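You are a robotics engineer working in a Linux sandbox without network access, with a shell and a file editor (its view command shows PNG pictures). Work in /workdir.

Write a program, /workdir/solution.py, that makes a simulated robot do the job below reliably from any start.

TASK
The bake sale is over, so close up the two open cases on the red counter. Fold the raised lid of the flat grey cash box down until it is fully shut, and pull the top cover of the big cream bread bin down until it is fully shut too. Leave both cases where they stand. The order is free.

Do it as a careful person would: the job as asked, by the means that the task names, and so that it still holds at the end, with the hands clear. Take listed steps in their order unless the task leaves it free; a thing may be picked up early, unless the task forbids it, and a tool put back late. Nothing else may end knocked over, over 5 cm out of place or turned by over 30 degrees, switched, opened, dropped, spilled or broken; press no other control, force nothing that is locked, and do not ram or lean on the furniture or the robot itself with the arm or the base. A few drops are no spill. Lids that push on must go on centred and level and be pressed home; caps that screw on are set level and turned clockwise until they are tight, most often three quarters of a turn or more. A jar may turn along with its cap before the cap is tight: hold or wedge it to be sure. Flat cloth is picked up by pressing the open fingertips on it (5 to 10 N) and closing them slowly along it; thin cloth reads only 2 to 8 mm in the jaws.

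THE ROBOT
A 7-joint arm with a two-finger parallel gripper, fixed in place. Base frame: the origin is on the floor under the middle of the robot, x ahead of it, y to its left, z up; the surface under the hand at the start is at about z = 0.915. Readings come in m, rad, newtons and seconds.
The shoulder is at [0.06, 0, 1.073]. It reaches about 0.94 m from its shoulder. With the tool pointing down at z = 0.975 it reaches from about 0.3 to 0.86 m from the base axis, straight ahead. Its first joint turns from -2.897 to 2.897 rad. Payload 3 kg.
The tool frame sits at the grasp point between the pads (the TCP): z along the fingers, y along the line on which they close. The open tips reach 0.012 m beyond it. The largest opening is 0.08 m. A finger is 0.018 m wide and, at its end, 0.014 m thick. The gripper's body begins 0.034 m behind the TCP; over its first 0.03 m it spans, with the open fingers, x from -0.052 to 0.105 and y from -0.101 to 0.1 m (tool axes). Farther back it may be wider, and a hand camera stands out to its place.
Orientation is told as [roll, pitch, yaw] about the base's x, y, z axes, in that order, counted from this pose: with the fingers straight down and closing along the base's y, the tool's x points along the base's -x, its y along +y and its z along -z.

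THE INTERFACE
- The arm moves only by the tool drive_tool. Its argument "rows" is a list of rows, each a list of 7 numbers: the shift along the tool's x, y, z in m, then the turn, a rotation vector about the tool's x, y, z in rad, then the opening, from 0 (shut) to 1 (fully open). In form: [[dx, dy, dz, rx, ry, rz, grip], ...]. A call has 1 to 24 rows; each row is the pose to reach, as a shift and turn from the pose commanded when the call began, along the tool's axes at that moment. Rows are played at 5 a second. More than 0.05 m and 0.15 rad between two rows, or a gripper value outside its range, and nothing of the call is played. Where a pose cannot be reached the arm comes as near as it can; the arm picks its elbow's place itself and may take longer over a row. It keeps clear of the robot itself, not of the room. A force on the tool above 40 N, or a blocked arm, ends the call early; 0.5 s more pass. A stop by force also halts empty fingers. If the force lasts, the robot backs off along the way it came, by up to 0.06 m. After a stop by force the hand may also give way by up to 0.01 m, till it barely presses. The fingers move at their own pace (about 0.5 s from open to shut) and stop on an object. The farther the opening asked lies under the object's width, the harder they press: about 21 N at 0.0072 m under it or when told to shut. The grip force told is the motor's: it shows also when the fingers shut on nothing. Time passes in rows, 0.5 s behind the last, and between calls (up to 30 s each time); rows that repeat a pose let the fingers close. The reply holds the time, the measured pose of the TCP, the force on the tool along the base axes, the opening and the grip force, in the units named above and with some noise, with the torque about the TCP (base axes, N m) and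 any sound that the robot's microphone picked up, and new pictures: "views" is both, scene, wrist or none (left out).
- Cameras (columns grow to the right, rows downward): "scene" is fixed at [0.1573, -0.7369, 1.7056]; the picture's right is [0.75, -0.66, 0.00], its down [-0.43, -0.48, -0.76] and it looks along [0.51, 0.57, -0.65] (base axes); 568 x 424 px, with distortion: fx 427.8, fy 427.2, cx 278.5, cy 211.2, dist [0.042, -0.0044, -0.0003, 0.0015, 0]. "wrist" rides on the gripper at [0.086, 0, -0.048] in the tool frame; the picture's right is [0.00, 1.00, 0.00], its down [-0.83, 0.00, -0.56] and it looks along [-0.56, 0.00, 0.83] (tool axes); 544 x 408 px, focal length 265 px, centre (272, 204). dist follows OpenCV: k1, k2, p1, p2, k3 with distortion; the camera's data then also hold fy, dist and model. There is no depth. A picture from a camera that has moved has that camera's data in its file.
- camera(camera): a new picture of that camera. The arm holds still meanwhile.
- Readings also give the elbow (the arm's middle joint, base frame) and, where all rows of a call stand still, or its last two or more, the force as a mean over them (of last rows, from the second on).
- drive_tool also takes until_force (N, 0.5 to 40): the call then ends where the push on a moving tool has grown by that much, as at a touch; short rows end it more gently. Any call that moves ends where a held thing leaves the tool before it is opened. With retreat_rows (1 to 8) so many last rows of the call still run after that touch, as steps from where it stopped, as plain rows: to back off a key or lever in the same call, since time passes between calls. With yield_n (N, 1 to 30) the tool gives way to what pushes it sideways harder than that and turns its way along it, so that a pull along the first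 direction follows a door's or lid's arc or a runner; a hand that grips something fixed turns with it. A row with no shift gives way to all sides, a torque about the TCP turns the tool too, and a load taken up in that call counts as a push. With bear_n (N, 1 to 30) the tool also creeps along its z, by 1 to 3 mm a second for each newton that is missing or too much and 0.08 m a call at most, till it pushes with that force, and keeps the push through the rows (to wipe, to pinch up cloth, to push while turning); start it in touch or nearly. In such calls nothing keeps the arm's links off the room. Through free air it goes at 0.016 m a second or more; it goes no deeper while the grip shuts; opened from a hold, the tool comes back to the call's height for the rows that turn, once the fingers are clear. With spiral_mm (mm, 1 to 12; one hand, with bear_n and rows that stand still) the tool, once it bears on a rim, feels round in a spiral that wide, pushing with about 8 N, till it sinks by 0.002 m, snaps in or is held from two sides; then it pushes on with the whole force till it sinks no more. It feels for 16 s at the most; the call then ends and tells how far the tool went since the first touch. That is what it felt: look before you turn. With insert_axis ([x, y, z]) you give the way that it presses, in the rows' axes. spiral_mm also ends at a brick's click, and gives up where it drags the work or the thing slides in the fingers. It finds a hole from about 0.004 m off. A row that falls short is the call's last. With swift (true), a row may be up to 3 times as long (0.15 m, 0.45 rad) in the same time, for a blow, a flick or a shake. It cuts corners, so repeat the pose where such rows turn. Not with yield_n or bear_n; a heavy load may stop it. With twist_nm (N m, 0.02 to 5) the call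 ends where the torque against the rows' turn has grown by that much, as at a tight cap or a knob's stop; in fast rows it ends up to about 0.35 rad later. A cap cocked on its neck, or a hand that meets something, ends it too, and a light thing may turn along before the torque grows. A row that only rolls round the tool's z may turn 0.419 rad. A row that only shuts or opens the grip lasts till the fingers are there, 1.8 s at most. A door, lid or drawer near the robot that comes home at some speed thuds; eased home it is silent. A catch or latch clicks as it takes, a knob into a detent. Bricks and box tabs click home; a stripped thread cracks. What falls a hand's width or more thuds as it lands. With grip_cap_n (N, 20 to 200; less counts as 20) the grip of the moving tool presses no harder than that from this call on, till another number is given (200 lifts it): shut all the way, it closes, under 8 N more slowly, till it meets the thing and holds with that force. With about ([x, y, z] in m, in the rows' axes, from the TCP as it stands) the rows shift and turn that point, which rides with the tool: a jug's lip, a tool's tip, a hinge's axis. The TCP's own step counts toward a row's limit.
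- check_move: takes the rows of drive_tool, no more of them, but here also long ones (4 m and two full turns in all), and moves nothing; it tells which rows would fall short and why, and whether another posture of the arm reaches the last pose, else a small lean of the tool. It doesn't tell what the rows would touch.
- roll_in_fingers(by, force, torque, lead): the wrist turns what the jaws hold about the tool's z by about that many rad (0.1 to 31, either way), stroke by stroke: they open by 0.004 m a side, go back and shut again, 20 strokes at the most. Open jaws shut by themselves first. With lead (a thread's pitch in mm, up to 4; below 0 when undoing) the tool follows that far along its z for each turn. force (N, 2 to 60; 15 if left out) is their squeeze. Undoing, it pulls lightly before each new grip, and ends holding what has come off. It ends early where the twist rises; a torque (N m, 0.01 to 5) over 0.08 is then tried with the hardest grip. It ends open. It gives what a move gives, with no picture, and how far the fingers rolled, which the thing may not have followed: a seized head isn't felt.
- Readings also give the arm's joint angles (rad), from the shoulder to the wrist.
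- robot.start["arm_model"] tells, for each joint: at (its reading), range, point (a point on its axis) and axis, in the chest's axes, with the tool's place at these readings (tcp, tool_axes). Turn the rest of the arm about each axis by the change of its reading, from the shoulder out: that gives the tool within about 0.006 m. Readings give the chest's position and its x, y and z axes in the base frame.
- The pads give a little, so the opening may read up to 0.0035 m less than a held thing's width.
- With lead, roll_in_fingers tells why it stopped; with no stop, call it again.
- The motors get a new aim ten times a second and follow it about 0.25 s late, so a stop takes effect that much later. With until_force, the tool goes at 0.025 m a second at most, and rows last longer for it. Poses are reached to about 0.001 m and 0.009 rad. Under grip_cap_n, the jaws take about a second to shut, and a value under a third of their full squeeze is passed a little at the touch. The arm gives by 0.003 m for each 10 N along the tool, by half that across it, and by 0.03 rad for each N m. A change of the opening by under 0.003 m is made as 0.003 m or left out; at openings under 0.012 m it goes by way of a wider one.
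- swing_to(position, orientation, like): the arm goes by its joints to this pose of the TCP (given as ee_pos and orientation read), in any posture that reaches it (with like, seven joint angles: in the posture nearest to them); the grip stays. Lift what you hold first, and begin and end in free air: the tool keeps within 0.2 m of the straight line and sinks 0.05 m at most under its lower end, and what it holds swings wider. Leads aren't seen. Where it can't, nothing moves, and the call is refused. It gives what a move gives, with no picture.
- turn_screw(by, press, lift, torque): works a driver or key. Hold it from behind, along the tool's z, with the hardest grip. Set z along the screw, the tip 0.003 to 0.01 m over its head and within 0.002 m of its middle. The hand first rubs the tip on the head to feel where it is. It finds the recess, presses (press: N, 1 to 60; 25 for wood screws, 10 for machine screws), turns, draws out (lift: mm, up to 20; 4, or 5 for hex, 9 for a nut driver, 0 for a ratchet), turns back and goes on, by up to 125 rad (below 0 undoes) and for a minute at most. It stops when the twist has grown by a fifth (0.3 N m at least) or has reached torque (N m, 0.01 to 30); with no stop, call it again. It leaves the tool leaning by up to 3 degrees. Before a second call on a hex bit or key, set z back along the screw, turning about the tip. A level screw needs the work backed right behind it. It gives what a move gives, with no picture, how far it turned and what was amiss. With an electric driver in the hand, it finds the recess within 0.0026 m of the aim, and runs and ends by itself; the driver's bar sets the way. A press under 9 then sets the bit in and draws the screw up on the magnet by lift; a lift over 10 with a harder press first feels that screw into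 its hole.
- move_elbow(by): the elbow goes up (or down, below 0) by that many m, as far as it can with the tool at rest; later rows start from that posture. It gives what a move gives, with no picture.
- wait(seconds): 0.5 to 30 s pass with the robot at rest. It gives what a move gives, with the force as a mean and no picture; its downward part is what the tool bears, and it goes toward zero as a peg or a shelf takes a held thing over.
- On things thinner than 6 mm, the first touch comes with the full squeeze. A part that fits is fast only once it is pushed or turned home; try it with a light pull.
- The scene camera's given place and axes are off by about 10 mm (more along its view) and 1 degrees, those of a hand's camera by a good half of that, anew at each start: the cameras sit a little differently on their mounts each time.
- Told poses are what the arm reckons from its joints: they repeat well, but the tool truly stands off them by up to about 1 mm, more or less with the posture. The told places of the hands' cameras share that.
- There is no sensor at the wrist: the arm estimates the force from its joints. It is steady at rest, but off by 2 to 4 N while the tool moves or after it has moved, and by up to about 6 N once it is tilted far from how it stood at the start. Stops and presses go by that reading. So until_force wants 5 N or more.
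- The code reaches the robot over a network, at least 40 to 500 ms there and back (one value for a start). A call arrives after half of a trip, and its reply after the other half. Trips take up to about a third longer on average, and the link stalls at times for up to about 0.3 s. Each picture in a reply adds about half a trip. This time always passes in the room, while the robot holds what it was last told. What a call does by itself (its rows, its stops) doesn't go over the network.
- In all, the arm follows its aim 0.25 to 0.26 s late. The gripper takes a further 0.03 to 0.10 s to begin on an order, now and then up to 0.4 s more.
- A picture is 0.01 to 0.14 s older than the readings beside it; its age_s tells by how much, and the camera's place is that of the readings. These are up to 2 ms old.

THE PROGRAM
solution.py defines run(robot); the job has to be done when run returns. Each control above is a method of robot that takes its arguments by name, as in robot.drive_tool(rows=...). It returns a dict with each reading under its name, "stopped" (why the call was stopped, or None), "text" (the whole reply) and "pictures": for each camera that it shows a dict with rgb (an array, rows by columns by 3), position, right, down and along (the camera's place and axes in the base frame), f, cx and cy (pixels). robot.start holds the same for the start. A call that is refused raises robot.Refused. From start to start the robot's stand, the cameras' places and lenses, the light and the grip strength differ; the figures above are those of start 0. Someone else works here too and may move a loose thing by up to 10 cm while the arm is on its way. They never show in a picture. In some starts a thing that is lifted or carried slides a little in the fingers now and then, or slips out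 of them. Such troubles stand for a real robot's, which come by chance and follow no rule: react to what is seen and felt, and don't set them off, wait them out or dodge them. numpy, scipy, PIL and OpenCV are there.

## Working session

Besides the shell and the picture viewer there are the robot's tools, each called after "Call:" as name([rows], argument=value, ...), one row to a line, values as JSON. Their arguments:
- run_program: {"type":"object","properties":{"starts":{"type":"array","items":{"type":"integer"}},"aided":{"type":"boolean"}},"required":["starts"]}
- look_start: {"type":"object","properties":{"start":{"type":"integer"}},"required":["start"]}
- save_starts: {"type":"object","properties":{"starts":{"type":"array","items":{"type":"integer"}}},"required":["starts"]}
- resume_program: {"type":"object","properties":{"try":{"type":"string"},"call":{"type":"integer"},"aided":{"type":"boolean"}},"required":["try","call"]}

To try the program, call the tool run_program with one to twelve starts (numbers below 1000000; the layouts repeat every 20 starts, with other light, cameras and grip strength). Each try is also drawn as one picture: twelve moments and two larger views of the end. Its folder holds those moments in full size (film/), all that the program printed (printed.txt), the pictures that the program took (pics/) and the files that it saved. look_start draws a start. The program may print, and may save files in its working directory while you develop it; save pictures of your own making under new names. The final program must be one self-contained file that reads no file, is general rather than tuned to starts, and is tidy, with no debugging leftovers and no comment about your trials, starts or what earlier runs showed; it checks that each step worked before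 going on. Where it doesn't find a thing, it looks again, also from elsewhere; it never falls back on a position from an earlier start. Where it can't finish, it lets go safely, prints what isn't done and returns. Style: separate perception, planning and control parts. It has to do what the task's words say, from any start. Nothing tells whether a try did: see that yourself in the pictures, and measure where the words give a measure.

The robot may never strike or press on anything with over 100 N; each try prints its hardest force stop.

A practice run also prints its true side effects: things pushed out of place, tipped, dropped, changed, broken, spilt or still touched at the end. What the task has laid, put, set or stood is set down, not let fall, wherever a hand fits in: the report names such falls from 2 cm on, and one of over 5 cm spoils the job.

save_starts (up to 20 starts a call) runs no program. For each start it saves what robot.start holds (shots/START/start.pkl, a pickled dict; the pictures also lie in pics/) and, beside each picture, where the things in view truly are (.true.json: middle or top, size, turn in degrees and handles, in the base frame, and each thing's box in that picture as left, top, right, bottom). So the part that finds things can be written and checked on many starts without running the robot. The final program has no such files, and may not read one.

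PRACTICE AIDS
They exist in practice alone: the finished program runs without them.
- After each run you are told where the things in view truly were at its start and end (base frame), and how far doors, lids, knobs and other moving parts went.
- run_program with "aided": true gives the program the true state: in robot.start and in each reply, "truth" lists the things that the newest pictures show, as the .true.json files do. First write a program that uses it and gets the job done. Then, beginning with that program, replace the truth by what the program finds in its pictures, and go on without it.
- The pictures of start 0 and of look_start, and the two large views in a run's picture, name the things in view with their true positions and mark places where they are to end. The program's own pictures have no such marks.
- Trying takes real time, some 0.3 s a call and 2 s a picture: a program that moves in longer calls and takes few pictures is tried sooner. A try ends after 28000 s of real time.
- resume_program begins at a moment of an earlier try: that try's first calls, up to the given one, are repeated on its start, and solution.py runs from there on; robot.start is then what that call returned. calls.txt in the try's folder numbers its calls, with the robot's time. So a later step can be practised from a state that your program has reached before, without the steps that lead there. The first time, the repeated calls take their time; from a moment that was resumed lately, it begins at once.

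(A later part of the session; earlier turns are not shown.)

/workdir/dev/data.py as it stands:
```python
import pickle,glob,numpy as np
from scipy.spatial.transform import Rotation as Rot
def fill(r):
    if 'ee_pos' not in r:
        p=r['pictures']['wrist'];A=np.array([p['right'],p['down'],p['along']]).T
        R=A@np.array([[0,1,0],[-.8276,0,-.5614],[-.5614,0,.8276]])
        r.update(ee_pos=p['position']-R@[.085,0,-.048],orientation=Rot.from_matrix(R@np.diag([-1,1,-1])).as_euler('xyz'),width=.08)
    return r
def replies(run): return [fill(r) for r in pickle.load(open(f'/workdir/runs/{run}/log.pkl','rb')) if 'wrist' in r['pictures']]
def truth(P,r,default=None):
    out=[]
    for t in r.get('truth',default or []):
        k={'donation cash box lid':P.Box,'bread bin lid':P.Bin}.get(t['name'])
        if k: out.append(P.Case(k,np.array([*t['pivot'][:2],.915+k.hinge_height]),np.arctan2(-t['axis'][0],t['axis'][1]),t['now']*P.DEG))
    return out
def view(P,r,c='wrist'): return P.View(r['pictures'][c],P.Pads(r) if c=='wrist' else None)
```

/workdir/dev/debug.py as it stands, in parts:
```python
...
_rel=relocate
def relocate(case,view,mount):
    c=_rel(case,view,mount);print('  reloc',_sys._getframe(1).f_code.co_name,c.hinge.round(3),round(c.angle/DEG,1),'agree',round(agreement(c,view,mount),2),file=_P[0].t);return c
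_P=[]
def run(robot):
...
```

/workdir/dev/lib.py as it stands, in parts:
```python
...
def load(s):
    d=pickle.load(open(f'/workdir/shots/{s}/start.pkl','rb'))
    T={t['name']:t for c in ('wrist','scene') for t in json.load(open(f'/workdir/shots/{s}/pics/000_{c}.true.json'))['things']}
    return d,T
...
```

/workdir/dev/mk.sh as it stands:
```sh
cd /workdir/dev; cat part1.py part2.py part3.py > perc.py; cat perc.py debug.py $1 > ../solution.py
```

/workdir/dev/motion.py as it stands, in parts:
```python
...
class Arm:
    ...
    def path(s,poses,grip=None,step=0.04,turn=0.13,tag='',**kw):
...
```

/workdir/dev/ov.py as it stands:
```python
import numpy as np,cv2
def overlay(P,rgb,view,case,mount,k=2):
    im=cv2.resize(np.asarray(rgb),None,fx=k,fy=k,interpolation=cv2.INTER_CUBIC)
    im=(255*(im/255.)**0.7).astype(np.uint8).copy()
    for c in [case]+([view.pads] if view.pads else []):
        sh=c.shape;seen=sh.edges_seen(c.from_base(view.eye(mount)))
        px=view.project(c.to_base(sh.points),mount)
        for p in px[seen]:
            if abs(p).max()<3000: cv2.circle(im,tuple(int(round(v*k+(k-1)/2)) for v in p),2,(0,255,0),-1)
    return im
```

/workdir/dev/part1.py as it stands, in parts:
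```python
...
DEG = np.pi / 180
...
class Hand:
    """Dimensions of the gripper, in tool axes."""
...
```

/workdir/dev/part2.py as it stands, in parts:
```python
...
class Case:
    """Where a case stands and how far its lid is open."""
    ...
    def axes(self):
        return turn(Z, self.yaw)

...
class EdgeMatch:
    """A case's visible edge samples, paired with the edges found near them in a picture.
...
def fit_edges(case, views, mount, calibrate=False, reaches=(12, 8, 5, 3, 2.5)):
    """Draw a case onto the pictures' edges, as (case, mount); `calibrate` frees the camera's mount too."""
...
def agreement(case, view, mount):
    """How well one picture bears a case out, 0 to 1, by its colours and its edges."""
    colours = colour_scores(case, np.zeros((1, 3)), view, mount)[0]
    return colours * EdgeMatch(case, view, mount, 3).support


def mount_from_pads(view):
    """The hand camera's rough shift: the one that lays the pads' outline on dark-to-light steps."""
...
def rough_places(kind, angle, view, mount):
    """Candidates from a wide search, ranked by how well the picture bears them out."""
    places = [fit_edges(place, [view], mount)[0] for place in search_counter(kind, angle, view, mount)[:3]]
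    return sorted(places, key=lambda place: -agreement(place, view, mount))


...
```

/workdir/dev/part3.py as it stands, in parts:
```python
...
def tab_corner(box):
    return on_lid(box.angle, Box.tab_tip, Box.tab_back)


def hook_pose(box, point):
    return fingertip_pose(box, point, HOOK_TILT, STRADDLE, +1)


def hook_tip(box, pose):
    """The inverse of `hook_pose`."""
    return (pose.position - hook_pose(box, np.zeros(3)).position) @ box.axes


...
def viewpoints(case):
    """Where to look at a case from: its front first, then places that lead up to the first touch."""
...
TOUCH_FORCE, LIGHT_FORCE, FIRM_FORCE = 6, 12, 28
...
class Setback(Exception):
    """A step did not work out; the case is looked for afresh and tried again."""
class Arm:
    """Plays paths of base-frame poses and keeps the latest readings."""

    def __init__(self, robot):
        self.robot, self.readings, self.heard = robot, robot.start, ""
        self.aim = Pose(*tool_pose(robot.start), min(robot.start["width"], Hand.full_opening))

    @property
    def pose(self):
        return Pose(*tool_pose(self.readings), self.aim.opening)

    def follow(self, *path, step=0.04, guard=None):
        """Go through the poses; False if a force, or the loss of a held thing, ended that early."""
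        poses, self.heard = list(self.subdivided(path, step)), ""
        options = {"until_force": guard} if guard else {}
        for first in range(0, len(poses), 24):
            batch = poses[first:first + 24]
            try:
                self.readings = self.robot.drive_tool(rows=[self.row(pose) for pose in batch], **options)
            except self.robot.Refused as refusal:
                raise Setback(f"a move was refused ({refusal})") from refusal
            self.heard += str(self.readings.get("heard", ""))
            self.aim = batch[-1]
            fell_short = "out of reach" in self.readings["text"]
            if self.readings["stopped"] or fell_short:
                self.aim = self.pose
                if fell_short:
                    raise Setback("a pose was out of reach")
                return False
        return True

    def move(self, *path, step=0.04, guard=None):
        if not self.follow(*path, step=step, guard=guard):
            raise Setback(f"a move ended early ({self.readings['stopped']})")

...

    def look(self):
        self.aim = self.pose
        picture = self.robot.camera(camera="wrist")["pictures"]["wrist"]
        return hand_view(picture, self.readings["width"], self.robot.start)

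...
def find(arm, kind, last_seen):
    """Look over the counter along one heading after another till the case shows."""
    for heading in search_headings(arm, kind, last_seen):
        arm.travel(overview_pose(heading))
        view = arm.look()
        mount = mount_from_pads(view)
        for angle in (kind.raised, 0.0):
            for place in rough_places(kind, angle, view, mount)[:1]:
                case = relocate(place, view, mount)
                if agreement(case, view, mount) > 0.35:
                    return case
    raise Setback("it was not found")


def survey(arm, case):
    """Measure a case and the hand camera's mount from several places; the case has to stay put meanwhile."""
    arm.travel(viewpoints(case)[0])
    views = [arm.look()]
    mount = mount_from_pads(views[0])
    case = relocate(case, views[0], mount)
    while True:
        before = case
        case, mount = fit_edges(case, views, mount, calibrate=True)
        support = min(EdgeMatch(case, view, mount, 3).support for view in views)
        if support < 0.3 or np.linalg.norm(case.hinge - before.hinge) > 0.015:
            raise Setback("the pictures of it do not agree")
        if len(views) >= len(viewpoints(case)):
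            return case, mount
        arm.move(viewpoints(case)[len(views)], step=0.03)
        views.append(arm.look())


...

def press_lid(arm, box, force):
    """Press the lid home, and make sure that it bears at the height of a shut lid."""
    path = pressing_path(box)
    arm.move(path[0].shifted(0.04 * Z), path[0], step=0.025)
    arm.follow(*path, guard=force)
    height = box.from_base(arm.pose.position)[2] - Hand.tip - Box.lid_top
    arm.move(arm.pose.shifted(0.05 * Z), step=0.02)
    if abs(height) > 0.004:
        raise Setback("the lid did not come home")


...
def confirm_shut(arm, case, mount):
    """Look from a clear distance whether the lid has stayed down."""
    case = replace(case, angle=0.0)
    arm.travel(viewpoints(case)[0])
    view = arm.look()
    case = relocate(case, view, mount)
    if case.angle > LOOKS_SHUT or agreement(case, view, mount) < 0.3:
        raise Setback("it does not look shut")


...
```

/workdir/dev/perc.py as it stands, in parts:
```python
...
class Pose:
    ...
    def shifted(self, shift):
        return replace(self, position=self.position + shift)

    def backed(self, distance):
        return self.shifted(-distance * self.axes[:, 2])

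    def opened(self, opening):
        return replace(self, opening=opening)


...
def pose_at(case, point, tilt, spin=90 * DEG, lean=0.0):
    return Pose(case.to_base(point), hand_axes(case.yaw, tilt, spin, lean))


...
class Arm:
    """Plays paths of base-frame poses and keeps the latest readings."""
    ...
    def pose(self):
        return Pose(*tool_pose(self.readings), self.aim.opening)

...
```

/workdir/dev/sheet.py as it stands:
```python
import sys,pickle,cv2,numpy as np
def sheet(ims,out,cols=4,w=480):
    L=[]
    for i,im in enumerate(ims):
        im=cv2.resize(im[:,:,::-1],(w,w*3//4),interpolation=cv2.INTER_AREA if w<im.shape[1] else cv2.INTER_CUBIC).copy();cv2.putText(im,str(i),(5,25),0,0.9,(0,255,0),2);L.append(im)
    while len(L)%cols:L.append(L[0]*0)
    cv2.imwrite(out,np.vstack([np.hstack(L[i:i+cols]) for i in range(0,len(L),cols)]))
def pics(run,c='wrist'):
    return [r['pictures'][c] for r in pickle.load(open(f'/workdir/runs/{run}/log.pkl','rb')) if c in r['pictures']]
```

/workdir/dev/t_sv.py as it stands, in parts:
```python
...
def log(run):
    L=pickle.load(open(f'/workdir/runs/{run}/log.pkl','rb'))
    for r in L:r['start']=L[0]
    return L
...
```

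View /tmp/a.png

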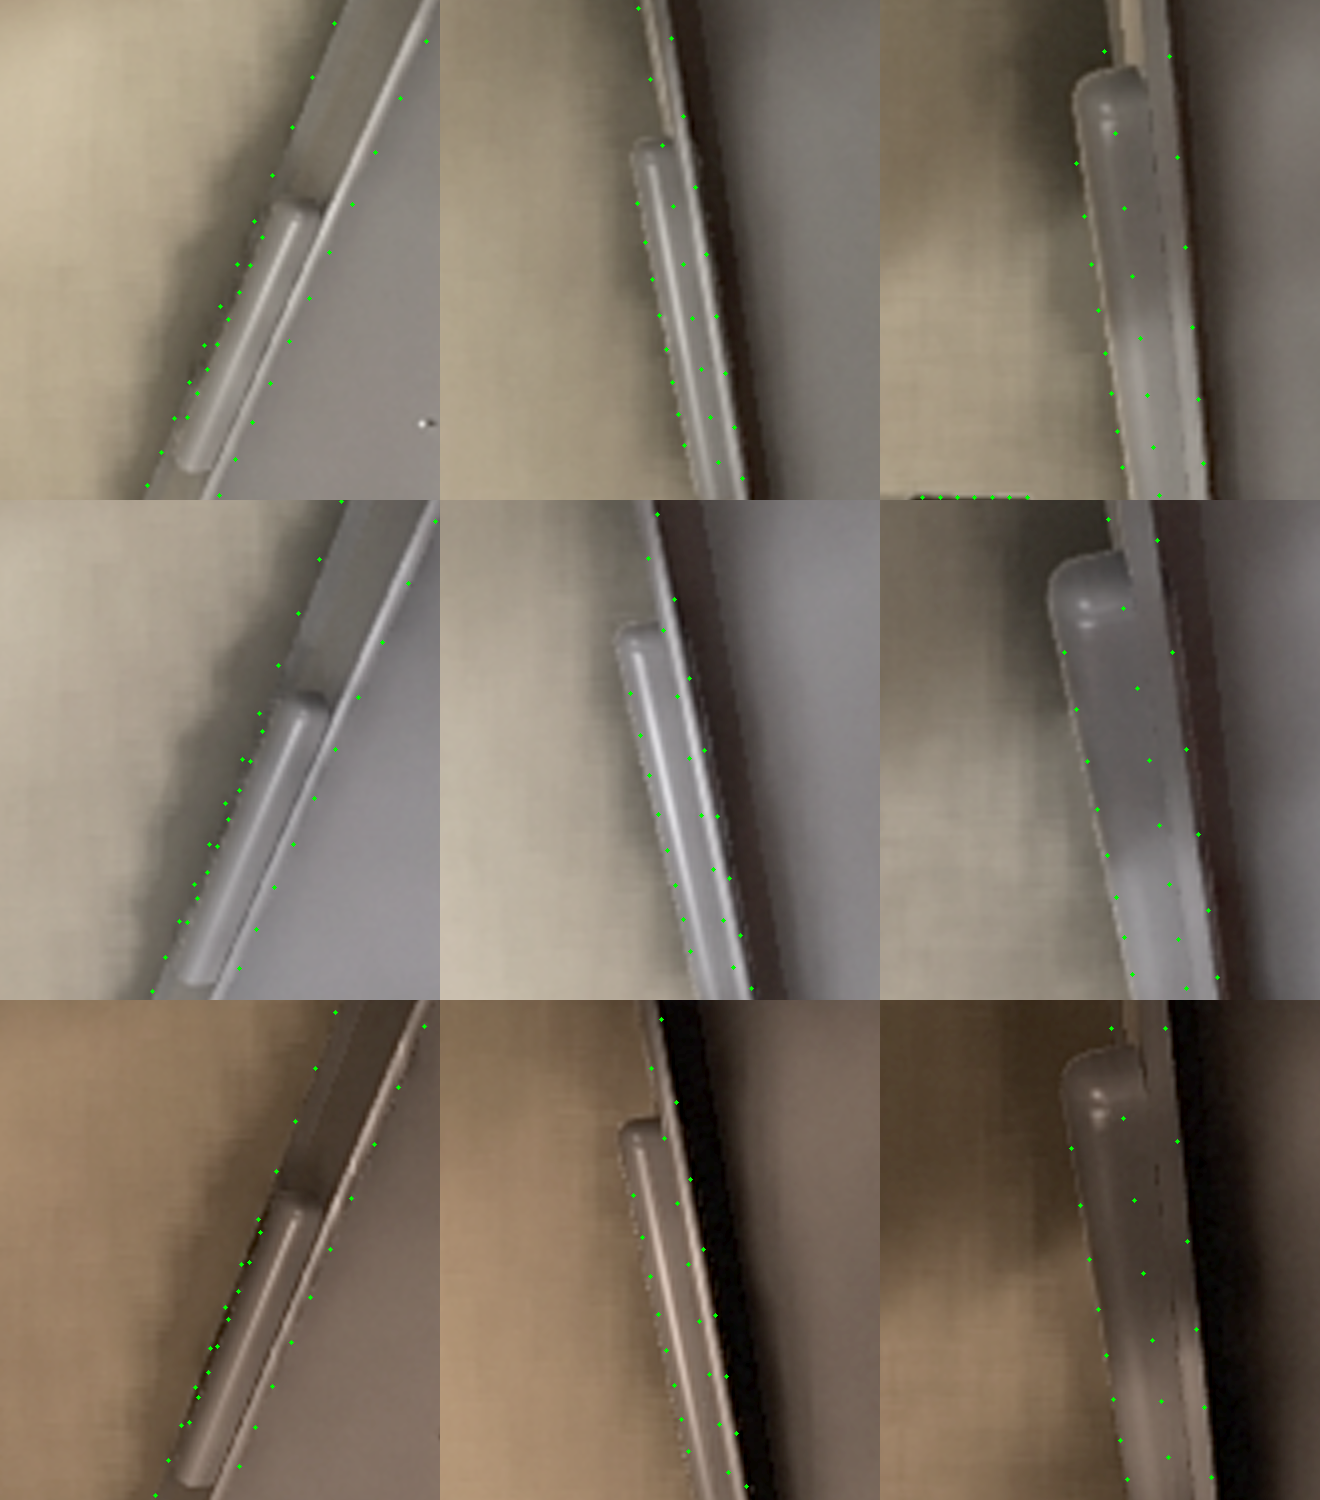

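```bash
cd /workdir/dev && export OMP_NUM_THREADS=1 OPENBLAS_NUM_THREADS=1 && python3 - <<'E'
s=open('part3.py').read()
s=s.replace('''    """Plays paths of base-frame poses and keeps the latest readings."""
''','''    """Plays paths of base-frame poses and keeps the latest readings.

    Rows count from the commanded pose, `aim`. A stop leaves that pose uncertain
    until the hand is measured in free air again.
    """
''')
s=s.replace('''min(robot.start["width"], Hand.full_opening))
''','''min(robot.start["width"], Hand.full_opening))
        self.aim_uncertain = False
''')
s=s.replace('''                self.aim = self.pose
                if fell_short:''','''                self.aim, self.aim_uncertain = self.pose, True
                if fell_short:''')
s=s.replace('''    def look(self):
        self.aim = self.pose
''','''    def regain_aim(self):
        if self.aim_uncertain:
            self.aim, self.aim_uncertain = self.pose, False

    def look(self):
        self.regain_aim()
''')
s=s.replace('''        mount = mount_from_pads(view)
        for angle in (kind.raised, 0.0):
            for place in rough_places(kind, angle, view, mount)[:1]:
                case = relocate(place, view, mount)
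                if agreement(case, view, mount) > 0.35:''','''        rough_mount = mount_from_pads(view)
        for angle in (kind.raised, 0.0):
            for place in rough_places(kind, angle, view, rough_mount)[:1]:
                case, mount = relocate(place, view, rough_mount, calibrate=True)
                if agreement(case, view, mount) > 0.4:''')
a=s.index('    mount = mount_from_pads(views[0])');b=s.index('def press_lid')
s=s[:a]+'''    case, mount = relocate(case, views[0], mount_from_pads(views[0]), calibrate=True)
    while all(EdgeMatch(case, view, mount, 5).support > 0.4 for view in views):
        if len(views) >= len(viewpoints(case)):
            return case, mount
        arm.move(viewpoints(case)[len(views)], step=0.03)
        views.append(arm.look())
        case, mount = fit_edges(case, views, mount, calibrate=True)
    raise Setback("the pictures of it do not agree")


def seat_hook(arm, box, overhang):
    """Feel the far fingertip down behind the tab, shying from the wall if it brushes that; gives the touch."""
    goal = tab_corner(box) + overhang * X
    for _ in range(3):
        if (arm.follow(hook_pose(box, goal + 0.010 * Z), step=0.003, guard=TOUCH_FORCE)
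                and arm.follow(hook_pose(box, goal - 0.012 * Z), step=0.002, guard=TOUCH_FORCE)):
            raise Setback("the finger missed the lid")
        touch = hook_tip(box, arm.pose)
        if touch[2] < goal[2] + 0.001:
            return touch
        goal[0] = np.clip(touch[0], goal[0] - 0.003, goal[0]) - 0.0015
        arm.move(*[hook_pose(box, goal + (-0.008, 0, 0.010))] * 2)
        arm.regain_aim()
    raise Setback("the finger did not get behind the lid's tab")


'''+s[b:]
s=s.replace("    case = relocate(case, view, mount)\n    if case.angle > LOOKS","    case, _ = relocate(case, view, mount)\n    if case.angle > LOOKS")
open('part3.py','w').write(s)
s=open('debug.py').read()
s=s.replace('''def relocate(case,view,mount):
    c=_rel(case,view,mount);''','''def relocate(case,view,mount,calibrate=False):
    c,mount=_rel(case,view,mount,calibrate);''').replace("file=_P[0].t);return c\n","file=_P[0].t);return c,mount\n")
open('debug.py','w').write(s)
E
cat > x_hook.py <<'E'

_seat=seat_hook;_n=[0]
def seat_hook(arm,box,overhang):
    key=round(float(arm.robot.start['ee_pos'][0]),3)
    off=OFFS[min(OFFS,key=lambda k:abs(k-key))] if _n[0]==0 else 0
    _n[0]+=1;print('forced offset',off)
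    return _seat(arm,box,overhang+off)
_cc=close_case
def close_case(arm,kind): return _cc(arm,kind) if kind is Box else False
E
python3 - <<'E' >> x_hook.py
from lib import *
print('OFFS=',{round(float(load(s)[0]['ee_pos'][0]),3):o for s,o in zip((1,2,3,4,5,6),(-.003,-.005,-.009,-.02,.003,.006))})
E
tail -1 x_hook.py; sh mk.sh x_hook.py; cd ..; python3 -c "import solution"
```

```text
OFFS= {-0.062: -0.003, 0.53: -0.005, 0.246: -0.009, 0.406: -0.02, 0.508: 0.003, 0.451: 0.006}
```

Call:
run_program(starts=[1,2,3,4,5,6], aided=true)

```text
start 1: the program ran to its end; ended at 44 s after 21 calls; force stops 0; side effects: none; picture: runs/009_start1/film.png
truly, at the start (base frame, m): donation cash box lid middle [0.0, 0.827, 1.051], turned to 102.9 degrees (shut 0.0, open 105.0); bread bin lid middle [0.41, 0.744, 1.07], turned to 65.0 degrees (shut 0.0, open 78.0); bread roll middle [-0.054, 0.43, 0.949]; burger sauce bottle flip lid middle [-0.23, 0.71, 1.115], turned to -0.0 degrees (shut 0.0, open 150.0); bread roll middle [-0.146, 0.43, 0.949]; dinner plate middle [-0.1, 0.43, 0.928], turned -90.0 degrees; burger sauce bottle middle [-0.23, 0.71, 1.013], turned 0.0 degrees; donation cash box middle [0.0, 0.7, 0.941], turned 0.0 degrees
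truly, at the end (base frame, m): donation cash box lid middle [0.0, 0.7, 0.991], turned to -0.0 degrees (shut 0.0, open 105.0); bread bin lid middle [0.41, 0.744, 1.07], turned to 65.0 degrees (shut 0.0, open 78.0); burger sauce bottle flip lid middle [-0.23, 0.71, 1.115], turned to -0.0 degrees (shut 0.0, open 150.0); bread roll middle [-0.054, 0.43, 0.949]; donation cash box middle [0.0, 0.702, 0.942], turned 0.0 degrees; bread roll middle [-0.146, 0.43, 0.949]; dinner plate middle [-0.1, 0.43, 0.928], turned -90.0 degrees; burger sauce bottle middle [-0.23, 0.71, 1.013], turned 0.0 degrees; place card drawer middle [0.0, 0.498, 0.78], slid to 0.0 (shut 0.0, open 0.36); water bottle middle [-0.35, 0.73, 1.021], turned 0.0 degrees
truly, parts that move: donation cash box lid turns from 0 (shut) to 105 (open) degrees: 102.9 at the start, -0 to 102.9 on the way, -0 at the end; bread bin lid turns from 0 (shut) to 78 (open) degrees: 65 at the start, 65 to 65 on the way, 65 at the end; burger sauce bottle flip lid turns from 0 (shut) to 150 (open) degrees: -0 at the start, -0 to -0 on the way, -0 at the end; place card drawer slides from 0 (shut) to 360 (open) mm: 0 at the start, 0 to 0 on the way, 0 at the end; ticket drawer slides from 0 (shut) to 360 (open) mm: 0 at the start, 0 to 0 on the way, 0 at the end
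forced offset -0.003
The cash box is shut.
NOT DONE: the bread bin is not known to be shut.

start 2: the program ran to its end; ended at 75 s after 38 calls; force stops 0; side effects: none; picture: runs/009_start2/film.png
truly, at the start (base frame, m): donation cash box lid middle [0.62, 0.55, 1.051], turned to 102.9 degrees (shut 0.0, open 105.0); bread bin lid middle [0.851, 0.201, 1.07], turned to 65.0 degrees (shut 0.0, open 78.0)
truly, at the end (base frame, m): donation cash box lid middle [0.528, 0.456, 0.991], turned to -0.0 degrees (shut 0.0, open 105.0); bread bin lid middle [0.851, 0.201, 1.07], turned to 65.0 degrees (shut 0.0, open 78.0); burger sauce bottle flip lid middle [0.375, 0.629, 1.115], turned to -0.0 degrees (shut 0.0, open 150.0); bread roll middle [0.301, 0.307, 0.949]; donation cash box middle [0.529, 0.458, 0.942], turned -45.0 degrees; bread roll middle [0.236, 0.372, 0.949]; dinner plate middle [0.269, 0.339, 0.928], turned -135.0 degrees; burger sauce bottle middle [0.375, 0.629, 1.013], turned -45.0 degrees; place card drawer middle [0.387, 0.317, 0.78], slid to 0.0 (shut 0.0, open 0.36); water bottle middle [0.304, 0.728, 1.021], turned -45.0 degrees
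truly, parts that move: donation cash box lid turns from 0 (shut) to 105 (open) degrees: 102.9 at the start, -0 to 103.3 on the way, -0 at the end; bread bin lid turns from 0 (shut) to 78 (open) degrees: 65 at the start, 65 to 65 on the way, 65 at the end; place card drawer slides from 0 (shut) to 360 (open) mm: 0 at the start, 0 to 0 on the way, 0 at the end; burger sauce bottle flip lid turns from 0 (shut) to 150 (open) degrees: -0 at the start, -0 to -0 on the way, -0 at the end; ticket drawer slides from 0 (shut) to 360 (open) mm: 0 at the start, 0 to 0 on the way, 0 at the end
forced offset -0.005
cash box: the lid slipped off the finger
forced offset 0
The cash box is shut.
NOT DONE: the bread bin is not known to be shut.

start 3: the program ran to its end; ended at 86 s after 38 calls; force stops 0; side effects: none; picture: runs/009_start3/film.png
truly, at the start (base frame, m): donation cash box lid middle [0.827, -0.1, 1.051], turned to 102.9 degrees (shut 0.0, open 105.0); bread bin lid middle [0.744, -0.51, 1.07], turned to 65.0 degrees (shut 0.0, open 78.0)
truly, at the end (base frame, m): donation cash box lid middle [0.696, -0.1, 0.991], turned to -0.0 degrees (shut 0.0, open 105.0); bread bin lid middle [0.744, -0.51, 1.07], turned to 65.0 degrees (shut 0.0, open 78.0); burger sauce bottle flip lid middle [0.71, 0.13, 1.115], turned to -0.0 degrees (shut 0.0, open 150.0); bread roll middle [0.43, -0.046, 0.949]; donation cash box middle [0.699, -0.1, 0.942], turned -90.0 degrees; bread roll middle [0.43, 0.046, 0.949]; dinner plate middle [0.43, 0.0, 0.928], turned 180.0 degrees; burger sauce bottle middle [0.71, 0.13, 1.013], turned -90.0 degrees; lid middle [0.73, 0.25, 1.125], turned -90.0 degrees; water bottle middle [0.73, 0.25, 1.021],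 turned -90.0 degrees
truly, parts that move: donation cash box lid turns from 0 (shut) to 105 (open) degrees: 102.9 at the start, -0 to 103.8 on the way, -0 at the end; bread bin lid turns from 0 (shut) to 78 (open) degrees: 65 at the start, 65 to 65 on the way, 65 at the end; burger sauce bottle flip lid turns from 0 (shut) to 150 (open) degrees: -0 at the start, -0 to -0 on the way, -0 at the end; place card drawer slides from 0 (shut) to 360 (open) mm: 0 at the start, 0 to 0 on the way, 0 at the end
forced offset -0.009
cash box: the lid slipped off the finger
forced offset 0
The cash box is shut.
NOT DONE: the bread bin is not known to be shut.

start 4: the program ran to its end; ended at 66 s after 36 calls; force stops 0; side effects: none; picture: runs/009_start4/film.png
truly, at the start (base frame, m): donation cash box lid middle [0.827, 0.0, 1.051], turned to 102.9 degrees (shut 0.0, open 105.0); bread bin lid middle [0.744, -0.41, 1.07], turned to 65.0 degrees (shut 0.0, open 78.0); bread bin middle [0.651, -0.41, 1.007], turned -90.0 degrees
truly, at the end (base frame, m): donation cash box lid middle [0.703, 0.0, 0.991], turned to -0.0 degrees (shut 0.0, open 105.0); bread bin lid middle [0.744, -0.41, 1.07], turned to 65.0 degrees (shut 0.0, open 78.0); burger sauce bottle flip lid middle [0.71, 0.23, 1.115], turned to -0.0 degrees (shut 0.0, open 150.0); bread roll middle [0.43, 0.054, 0.949]; donation cash box middle [0.705, 0.0, 0.942], turned -90.0 degrees; bread roll middle [0.43, 0.146, 0.949]; dinner plate middle [0.43, 0.1, 0.928], turned 180.0 degrees; burger sauce bottle middle [0.71, 0.23, 1.013], turned -90.0 degrees; lid middle [0.73, 0.35, 1.125], turned -90.0 degrees; water bottle middle [0.73, 0.35, 1.021], turned -90.0 degrees
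truly, parts that move: donation cash box lid turns from 0 (shut) to 105 (open) degrees: 102.9 at the start, -0 to 102.9 on the way, -0 at the end; bread bin lid turns from 0 (shut) to 78 (open) degrees: 65 at the start, 65 to 65 on the way, 65 at the end; burger sauce bottle flip lid turns from 0 (shut) to 150 (open) degrees: -0 at the start, -0 to -0 on the way, -0 at the end
forced offset -0.02
cash box: the finger missed the lid
forced offset 0
The cash box is shut.
NOT DONE: the bread bin is not known to be shut.

start 5: the program ran to its end; ended at 53 s after 23 calls; force stops 0; side effects: none; picture: runs/009_start5/film.png
truly, at the start (base frame, m): donation cash box lid middle [0.62, 0.55, 1.051], turned to 102.9 degrees (shut 0.0, open 105.0); bread bin lid middle [0.851, 0.201, 1.07], turned to 65.0 degrees (shut 0.0, open 78.0)
truly, at the end (base frame, m): donation cash box lid middle [0.528, 0.457, 0.991], turned to -0.0 degrees (shut 0.0, open 105.0); bread bin lid middle [0.851, 0.201, 1.07], turned to 65.0 degrees (shut 0.0, open 78.0); burger sauce bottle flip lid middle [0.374, 0.629, 1.115], turned to -0.0 degrees (shut 0.0, open 150.0); bread roll middle [0.301, 0.307, 0.949]; donation cash box middle [0.53, 0.459, 0.942], turned -45.0 degrees; bread roll middle [0.236, 0.372, 0.949]; dinner plate middle [0.269, 0.339, 0.928], turned -135.0 degrees; burger sauce bottle middle [0.375, 0.629, 1.013], turned -45.0 degrees; lid middle [0.304, 0.728, 1.125], turned -45.0 degrees; water bottle middle [0.304, 0.728, 1.021], turned -45.0 degrees
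truly, parts that move: donation cash box lid turns from 0 (shut) to 105 (open) degrees: 102.9 at the start, -0 to 102.9 on the way, -0 at the end; bread bin lid turns from 0 (shut) to 78 (open) degrees: 65 at the start, 65 to 65 on the way, 65 at the end; burger sauce bottle flip lid turns from 0 (shut) to 150 (open) degrees: -0 at the start, -0 to -0 on the way, -0 at the end
forced offset 0.003
The cash box is shut.
NOT DONE: the bread bin is not known to be shut.

start 6: the program ran to its end; ended at 46 s after 23 calls; force stops 0; side effects: none; picture: runs/009_start6/film.png
truly, at the start (base frame, m): donation cash box lid middle [0.827, -0.1, 1.051], turned to 102.9 degrees (shut 0.0, open 105.0); bread bin lid middle [0.744, -0.51, 1.07], turned to 65.0 degrees (shut 0.0, open 78.0); bread roll middle [0.43, -0.047, 0.949]
truly, at the end (base frame, m): donation cash box lid middle [0.696, -0.1, 0.991], turned to -0.0 degrees (shut 0.0, open 105.0); bread bin lid middle [0.744, -0.51, 1.07], turned to 65.0 degrees (shut 0.0, open 78.0); burger sauce bottle flip lid middle [0.71, 0.13, 1.115], turned to -0.0 degrees (shut 0.0, open 150.0); bread roll middle [0.43, -0.047, 0.949]; donation cash box middle [0.698, -0.1, 0.942], turned -90.0 degrees; bread roll middle [0.43, 0.046, 0.949]; dinner plate middle [0.43, 0.0, 0.928], turned 180.0 degrees; burger sauce bottle middle [0.71, 0.13, 1.013], turned -90.0 degrees; lid middle [0.73, 0.25, 1.125], turned -90.0 degrees; place card drawer middle [0.498, -0.1, 0.78], slid to 0.0 (shut 0.0, open 0.36); water bottle middle [0.73, 0.25, 1.021], turned -90.0 degrees
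truly, parts that move: donation cash box lid turns from 0 (shut) to 105 (open) degrees: 102.9 at the start, -0 to 102.9 on the way, -0 at the end; bread bin lid turns from 0 (shut) to 78 (open) degrees: 65 at the start, 65 to 65 on the way, 65 at the end; burger sauce bottle flip lid turns from 0 (shut) to 150 (open) degrees: -0 at the start, -0 to -0 on the way, -0 at the end; place card drawer slides from 0 (shut) to 360 (open) mm: 0 at the start, 0 to 0 on the way, 0 at the end; ticket drawer slides from 0 (shut) to 360 (open) mm: 0 at the start, 0 to 0 on the way, 0 at the end
forced offset 0.006
The cash box is shut.
NOT DONE: the bread bin is not known to be shut.
```

```bash
cd /workdir/runs; for s in 1 2 3 4 5 6; do echo == $s; grep -E "^seat_hook|raised|thud" 009_start$s/trace.txt | sed -e 's/F \[[^]]*\] w 0.0[0-9]* \[[^]]*\]//' -e 's/seat_hook [0-9.]*//' -e 's/: the force.*//' | tr '\n' ';' | tr -s ' '; echo; done
cd ../dev; cat > x_move.py <<'E'

def _true(robot,kind):
    for r in reversed(robot.log):
        for t in r.get('truth',[]):
            if t['name']==('donation cash box lid' if kind is Box else 'bread bin lid'):
                return Case(kind,np.array(t['pivot'],float),np.arctan2(-t['axis'][0],t['axis'][1]),t['now']*DEG)
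def _drag_box(arm,y,dx,dy):
    b=_true(arm.robot,Box);back=arm.aim
    p=lambda x,y,z:pose_at(b,(x,y,z),10*DEG).opened(0.0)
    arm.move(arm.aim.backed(0.03),p(-.15,y,.17),p(-.15,y,-.005))
    arm.follow(p(-.16+dx,y+dy,-.005),step=.01,guard=25)
    arm.move(arm.pose.shifted(b.axes@(.006,0,0)));arm.move(arm.aim.shifted(.17*Z));arm.regain_aim()
    arm.move(back)
def _drag_bin(arm,y,dx,dy):
    b=_true(arm.robot,Bin);back=arm.aim
    p=lambda x,y,z:pose_at(b,(x,y,z),35*DEG,0.0).opened(0.0)
    arm.move(arm.aim.backed(0.03),p(-.25,y,.25),p(-.2,y,.08),p(-.15,y,.02))
    arm.follow(p(-.15,y,-.01),step=.004,guard=18)
    arm.follow(arm.aim.shifted(b.axes@(dx,dy,-.009)),step=.006)
    arm.move(arm.pose.backed(.12));arm.move(arm.aim.shifted(.17*Z));arm.regain_aim()
    arm.move(back)
_look=Arm.look;_cnt=[0]
def _mode(robot):
    key=float(robot.start['ee_pos'][0]);return MODES[min(MODES,key=lambda k:abs(k-key))]
def look(self):
    m=_mode(self.robot);_cnt[0]+=1
    if m[1]==_cnt[0]: (_drag_box if m[0]=='box' else _drag_bin)(self,*m[2:]);print('moved',m)
    return _look(self)
Arm.look=look
_cc=close_case
def close_case(arm,kind):
    m=_mode(arm.robot)
    if m[1]=='cut':
        g=globals();orig=g[m[2]]
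        def cut(*a):
            g[m[2]]=orig;path=orig(*a);arm.move(*path[:int(len(path)*m[3])],step=.01,guard=25);raise Setback('forced')
        g[m[2]]=cut
    return _cc(arm,kind) if (kind is Box)==(m[0]=='box') else True
E
python3 - <<'E' >> x_move.py
from lib import *
print('MODES=',{round(float(load(s)[0]['ee_pos'][0]),3):o for s,o in zip((2,3,4,5,6,1),(('box',3,0,-.07,0),('box',2,.03,-.05,0),('bin',3,0,-.06,0),('bin','cut','cover_path',.55),('bin','cut','cover_path',1.0),('box','cut','lowering_path',.6)))})
E
sh mk.sh x_move.py; cd ..; python3 -c "import solution"
```

```text
== 1
 [0.0009, 0.807, 1.1329] ; [0.0011, 0.808, 1.1211] stopped in row 11; raised? 102.1 0.22;
== 2
 [0.6055, 0.5349, 1.1332] ; [0.6053, 0.5345, 1.1229] stopped in row 9; raised? 102.7 0.87; [0.6097, 0.5383, 1.1331] ; [0.6103, 0.5383, 1.1184] stopped in row 12; raised? 84.0 0.09;
== 3
 [0.8014, -0.0991, 1.1332] ; [0.8015, -0.0991, 1.1236] stopped in row 9; raised? 101.5 0.85; [0.8121, -0.0989, 1.1319] ; [0.8128, -0.0992, 1.1174] stopped in row 12; raised? 118.0 0.13;
== 4
 [0.7881, -0.002, 1.1341] ; [0.7879, -0.0018, 1.1123] ; [0.8099, -0.0017, 1.1343] ; [0.81, -0.0011, 1.1198] stopped in row 12; raised? 116.7 0.09;
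== 5
 [0.6105, 0.5393, 1.1338] stopped in row 10; [0.6043, 0.5321, 1.1327] ; [0.6102, 0.5376, 1.1336] ; [0.6105, 0.5376, 1.1194] stopped in row 12; raised? 112.9 0.19;
== 6
 [0.8131, -0.0995, 1.1347] stopped in row 11; [0.8037, -0.1006, 1.1331] ; [0.8115, -0.0993, 1.1331] ; [0.8116, -0.0993, 1.1185] stopped in row 11; raised? 113.0 0.12;
```

Call:
run_program(starts=[2,3,4,5,6,1], aided=true)

```text
start 2: the program ran to its end; ended at 69 s after 33 calls; force stops 0; side effects: donation box was pushed out of place; picture: runs/010_start2/film.png
truly, at the start (base frame, m): donation cash box lid middle [0.62, 0.55, 1.051], turned to 102.9 degrees (shut 0.0, open 105.0); bread bin lid middle [0.851, 0.201, 1.07], turned to 65.0 degrees (shut 0.0, open 78.0)
truly, at the end (base frame, m): donation cash box lid middle [0.476, 0.405, 0.991], turned to -0.0 degrees (shut 0.0, open 105.0); bread bin lid middle [0.851, 0.201, 1.07], turned to 65.0 degrees (shut 0.0, open 78.0); bread roll middle [0.299, 0.304, 0.949]; bread roll middle [0.233, 0.369, 0.949]; dinner plate middle [0.266, 0.337, 0.928], turned -135.0 degrees; donation cash box middle [0.478, 0.407, 0.942], turned -46.0 degrees; burger sauce bottle flip lid middle [0.375, 0.629, 1.115], turned to -0.0 degrees (shut 0.0, open 150.0); burger sauce bottle middle [0.375, 0.629, 1.013], turned -45.0 degrees; place card drawer middle [0.387, 0.317, 0.78], slid to 0.0 (shut 0.0, open 0.36); lid middle [0.304, 0.728, 1.125], turned -45.0 degrees
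truly, parts that move: donation cash box lid turns from 0 (shut) to 105 (open) degrees: 102.9 at the start, -0 to 105 on the way, -0 at the end; bread bin lid turns from 0 (shut) to 78 (open) degrees: 65 at the start, 65 to 65 on the way, 65 at the end; place card drawer slides from 0 (shut) to 360 (open) mm: 0 at the start, 0 to 0 on the way, 0 at the end; burger sauce bottle flip lid turns from 0 (shut) to 150 (open) degrees: -0 at the start, -0 to -0 on the way, -0 at the end; ticket drawer slides from 0 (shut) to 360 (open) mm: 0 at the start, 0 to 0 on the way, 0 at the end
moved ('box', 3, 0, -0.07, 0)
cash box: the pictures of it do not agree
The cash box is shut.
The bread bin is shut.

start 3: the program ran to its end; ended at 67 s after 26 calls; force stops 0; side effects: donation box was pushed out of place; picture: runs/010_start3/film.png
truly, at the start (base frame, m): donation cash box lid middle [0.827, -0.1, 1.051], turned to 102.9 degrees (shut 0.0, open 105.0); bread bin lid middle [0.744, -0.51, 1.07], turned to 65.0 degrees (shut 0.0, open 78.0)
truly, at the end (base frame, m): donation cash box lid middle [0.639, -0.099, 0.991], turned to -0.0 degrees (shut 0.0, open 105.0); bread bin lid middle [0.744, -0.51, 1.07], turned to 65.0 degrees (shut 0.0, open 78.0); bread roll middle [0.43, -0.046, 0.949]; donation cash box middle [0.641, -0.099, 0.942], turned -88.0 degrees; bread roll middle [0.43, 0.046, 0.949]; dinner plate middle [0.43, 0.0, 0.928], turned 180.0 degrees; burger sauce bottle flip lid middle [0.71, 0.13, 1.115], turned to -0.0 degrees (shut 0.0, open 150.0); burger sauce bottle middle [0.71, 0.13, 1.013], turned -90.0 degrees; lid middle [0.73, 0.25, 1.125], turned -90.0 degrees
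truly, parts that move: donation cash box lid turns from 0 (shut) to 105 (open) degrees: 102.9 at the start, -0 to 105 on the way, -0 at the end; bread bin lid turns from 0 (shut) to 78 (open) degrees: 65 at the start, 65 to 65 on the way, 65 at the end; burger sauce bottle flip lid turns from 0 (shut) to 150 (open) degrees: -0 at the start, -0 to -0 on the way, -0 at the end; place card drawer slides from 0 (shut) to 360 (open) mm: 0 at the start, 0 to 0 on the way, 0 at the end
moved ('box', 2, 0.03, -0.05, 0)
The cash box is shut.
The bread bin is shut.

start 4: the program ran to its end; ended at 54 s after 23 calls; force stops 0; side effects: none; picture: runs/010_start4/film.png
truly, at the start (base frame, m): donation cash box lid middle [0.827, 0.0, 1.051], turned to 102.9 degrees (shut 0.0, open 105.0); bread bin lid middle [0.744, -0.41, 1.07], turned to 65.0 degrees (shut 0.0, open 78.0); bread bin middle [0.651, -0.41, 1.007], turned -90.0 degrees
truly, at the end (base frame, m): donation cash box lid middle [0.827, 0.0, 1.051], turned to 102.9 degrees (shut 0.0, open 105.0); bread bin lid middle [0.584, -0.41, 1.031], turned to -0.0 degrees (shut 0.0, open 78.0); bread bin middle [0.651, -0.41, 1.007], turned -90.0 degrees
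truly, parts that move: donation cash box lid turns from 0 (shut) to 105 (open) degrees: 102.9 at the start, 102.9 to 102.9 on the way, 102.9 at the end; bread bin lid turns from 0 (shut) to 78 (open) degrees: 65 at the start, -0 to 65 on the way, -0 at the end
The cash box is shut.
moved ('bin', 3, 0, -0.06, 0)
The bread bin is shut.

start 5: the program ran to its end; ended at 89 s after 43 calls; force stops 0; side effects: none; picture: runs/010_start5/film.png
truly, at the start (base frame, m): donation cash box lid middle [0.62, 0.55, 1.051], turned to 102.9 degrees (shut 0.0, open 105.0); bread bin lid middle [0.851, 0.201, 1.07], turned to 65.0 degrees (shut 0.0, open 78.0)
truly, at the end (base frame, m): donation cash box lid middle [0.62, 0.55, 1.051], turned to 102.9 degrees (shut 0.0, open 105.0); bread bin lid middle [0.738, 0.088, 1.031], turned to -0.0 degrees (shut 0.0, open 78.0); bread bin middle [0.785, 0.135, 1.007], turned -45.0 degrees
truly, parts that move: donation cash box lid turns from 0 (shut) to 105 (open) degrees: 102.9 at the start, 102.9 to 102.9 on the way, 102.9 at the end; bread bin lid turns from 0 (shut) to 78 (open) degrees: 65 at the start, -0 to 65 on the way, -0 at the end; hall fork drawer slides from 0 (shut) to 360 (open) mm: 0 at the start, 0 to 0 on the way, 0 at the end
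The cash box is shut.
bread bin: forced
bread bin: the pictures of it do not agree
The bread bin is shut.

start 6: the program ran to its end; ended at 59 s after 32 calls; force stops 0; side effects: none; picture: runs/010_start6/film.png
truly, at the start (base frame, m): donation cash box lid middle [0.827, -0.1, 1.051], turned to 102.9 degrees (shut 0.0, open 105.0); bread bin lid middle [0.744, -0.51, 1.07], turned to 65.0 degrees (shut 0.0, open 78.0); bread roll middle [0.43, -0.047, 0.949]
truly, at the end (base frame, m): donation cash box lid middle [0.827, -0.1, 1.051], turned to 102.9 degrees (shut 0.0, open 105.0); bread bin lid middle [0.584, -0.51, 1.031], turned to -0.0 degrees (shut 0.0, open 78.0); bread bin middle [0.65, -0.51, 1.007], turned -90.0 degrees
truly, parts that move: donation cash box lid turns from 0 (shut) to 105 (open) degrees: 102.9 at the start, 102.9 to 102.9 on the way, 102.9 at the end; bread bin lid turns from 0 (shut) to 78 (open) degrees: 65 at the start, -0 to 65 on the way, -0 at the end; hall fork drawer slides from 0 (shut) to 360 (open) mm: 0 at the start, 0 to 0 on the way, 0 at the end
The cash box is shut.
bread bin: forced
The bread bin is shut.

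start 1: the program ran to its end; ended at 59 s after 29 calls; force stops 0; side effects: none; picture: runs/010_start1/film.png
truly, at the start (base frame, m): donation cash box lid middle [0.0, 0.827, 1.051], turned to 102.9 degrees (shut 0.0, open 105.0); bread bin lid middle [0.41, 0.744, 1.07], turned to 65.0 degrees (shut 0.0, open 78.0); bread roll middle [-0.054, 0.43, 0.949]; burger sauce bottle flip lid middle [-0.23, 0.71, 1.115], turned to -0.0 degrees (shut 0.0, open 150.0); bread roll middle [-0.146, 0.43, 0.949]; dinner plate middle [-0.1, 0.43, 0.928], turned -90.0 degrees; burger sauce bottle middle [-0.23, 0.71, 1.013], turned 0.0 degrees; donation cash box middle [0.0, 0.7, 0.941], turned 0.0 degrees
truly, at the end (base frame, m): donation cash box lid middle [0.0, 0.697, 0.991], turned to -0.0 degrees (shut 0.0, open 105.0); bread bin lid middle [0.41, 0.744, 1.07], turned to 65.0 degrees (shut 0.0, open 78.0); burger sauce bottle flip lid middle [-0.23, 0.71, 1.115], turned to -0.0 degrees (shut 0.0, open 150.0); bread roll middle [-0.054, 0.43, 0.949]; donation cash box middle [0.0, 0.699, 0.942], turned 0.0 degrees; bread roll middle [-0.146, 0.43, 0.949]; dinner plate middle [-0.1, 0.43, 0.928], turned -90.0 degrees; burger sauce bottle middle [-0.23, 0.71, 1.013], turned 0.0 degrees; place card drawer middle [0.0, 0.498, 0.78], slid to 0.0 (shut 0.0, open 0.36); water bottle middle [-0.35, 0.73, 1.021], turned 0.0 degrees
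truly, parts that move: donation cash box lid turns from 0 (shut) to 105 (open) degrees: 102.9 at the start, -0 to 102.9 on the way, -0 at the end; bread bin lid turns from 0 (shut) to 78 (open) degrees: 65 at the start, 65 to 65 on the way, 65 at the end; burger sauce bottle flip lid turns from 0 (shut) to 150 (open) degrees: -0 at the start, -0 to -0 on the way, -0 at the end; place card drawer slides from 0 (shut) to 360 (open) mm: 0 at the start, 0 to 0 on the way, 0 at the end; ticket drawer slides from 0 (shut) to 360 (open) mm: 0 at the start, 0 to 0 on the way, 0 at the end
cash box: forced
The cash box is shut.
The bread bin is shut.
```

```bash
cd /workdir/dev; export OMP_NUM_THREADS=1 OPENBLAS_NUM_THREADS=1; python3 - <<'E'
from t_sv import *
for i,r in enumerate(log('010_start2')):
    print(i,r.get('who'),[t.get('middle') for t in r.get('truth',[]) if t['name']=='dinner plate'],end='; ')
print()
print([t for r in log('010_start2') for t in r.get('truth',[]) if t['name'] in('dinner plate','bread roll')][-3:])
E
grep -E "^shut_box|^press|^seat|_drag" ../runs/010_start2/trace.txt | sed -e 's/w 0.0[0-9]* \[[^]]*\]//' | cut -c1-100; grep -E "look|reloc|survey \[" ../runs/010_start5/trace.txt | sed -e 's/(102.9[^)]*), //' | cut -c1-100; python3 t_sv.py 010_start5;  python3 -c "
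from sheet import *
I=pickle.load(open('/tmp/ims.pkl','rb'));sheet(I[3:9],'/tmp/a.png',3,600)"
```

```text
0 None []; 1 find [None]; 2 survey [None]; 3 survey [None]; 4 find [None]; 5 survey [None]; 6 survey [None]; 7 survey [None]; 8 survey [None]; 9 shut_box [None]; 10 confirm_shut [None]; 
[{'name': 'bread roll', 'centre': [0.299, 0.304, 0.949], 'corners': [[0.338, 0.281, 0.944], [0.323, 0.34, 0.94], [0.258, 0.325, 0.941], [0.277, 0.265, 0.943]], 'top_z': 0.979}, {'name': 'bread roll', 'centre': [0.233, 0.369, 0.949], 'corners': [[0.272, 0.346, 0.941], [0.254, 0.407, 0.939], [0.192, 0.39, 0.944], [0.21, 0.33, 0.943]], 'top_z': 0.979}, {'name': 'dinner plate', 'centre': [0.266, 0.337, 0.928], 'size': [0.236, 0.224, 0.026], 'yaw': -135.0, 'tilt': 0, 'foot_top_z': [0.915, 0.941]}]
_drag_box 14.1 [0.4855, 0.414, 0.9641] F [-0.6, -0.6, 0.0]    
_drag_box 17.9 [0.4291, 0.3582, 0.9651] F [1.9, 2.7, 2.8]    
_drag_box 18.7 [0.4336, 0.3622, 0.9647] F [0.4, -0.5, 1.1]    
_drag_box 20.3 [0.4337, 0.362, 1.136] F [-0.7, 0.7, -0.2]    
_drag_box 22.1 [0.5783, 0.4199, 1.209] F [1.1, 0.4, -0.7]    
seat_hook 40.8 [0.5616, 0.4877, 1.1308] F [0.8, 0.8, 0.8]    
seat_hook 43.9 [0.5623, 0.4885, 1.1163] F [1.1, 2.0, 0.6]  stopped in row 12: the force on the tool 
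shut_box 49.8 [0.4743, 0.4008, 1.1191] F [1.2, 1.1, -0.4]    
shut_box 57.1 [0.4254, 0.3548, 1.0124] F [0.1, 1.1, -0.1]   click 
shut_box 58.3 [0.4253, 0.355, 1.0624] F [0.4, 1.0, -0.3]    
press_lid 60.1 [0.4374, 0.3664, 1.031] F [0.1, 0.3, 1.7]    
press_lid 63.5 [0.4327, 0.3627, 1.0114] F [-1.0, -0.1, 3.8]  stopped in row 14: the force on the too
press_lid 64.7 [0.4325, 0.3619, 1.0601] F [-0.6, -0.4, 1.3]    
  look 1 [(65.0, 0.817, 0.166)]
  reloc find [0.815 0.165 0.925] 65.5 agree 0.64
  look 2 [(65.0, 0.817, 0.166)]
  reloc survey [0.816 0.165 0.925] 65.4 agree 0.71
  look 3 [(65.0, 0.817, 0.166)]
  look 4 [(65.0, 0.817, 0.166)]
  survey [0.8168 0.1668 0.925 ] 45.2 64.5 [-2.  -3.9  0.   2.   5.9  8. ]
  look 5 [(34.6, 0.816, 0.166)]
  reloc find [0.807 0.17  0.925] -0.1 agree 0.49
  look 6 [(34.6, 0.816, 0.166)]
  reloc survey [0.816 0.164 0.925] 0.1 agree 0.48
  look 7 [(34.6, 0.816, 0.166)]
  look 8 [(34.6, 0.816, 0.166)]
  look 9 [(34.6, 0.816, 0.166)]
  reloc find [0.807 0.17  0.925] -0.1 agree 0.49
  look 10 [(34.6, 0.816, 0.166)]
  reloc survey [0.816 0.164 0.925] 34.8 agree 0.72
  look 11 [(34.6, 0.816, 0.166)]
  look 12 [(34.6, 0.816, 0.166)]
  survey [0.817  0.1654 0.925 ] 45.0 34.4 [-1.4 -3.6 -0.1  4.9  1.1 10.3]
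  look 13 [(-0.0, 0.816, 0.166)]
  reloc confirm_shut [0.816 0.165 0.925] -0.5 agree 0.47
0_5 brea [0.5 0.7] tab [-1.5  0.5 -0.5] [65.4 64.5 64.5] [0.93 0.84 0.78] 1.1
0_5 brea [-1.4 -2. ] tab [-0.3 -1.5  1.1] [34.9 35.  35. ] [0.93 0.79 0.73] 0.8
0_5 brea [ 0.3 -1.1] tab [-0.2 -1.1 -0.4] [34.9 34.6 34.4] [0.94 0.9  0.71] 0.8
```

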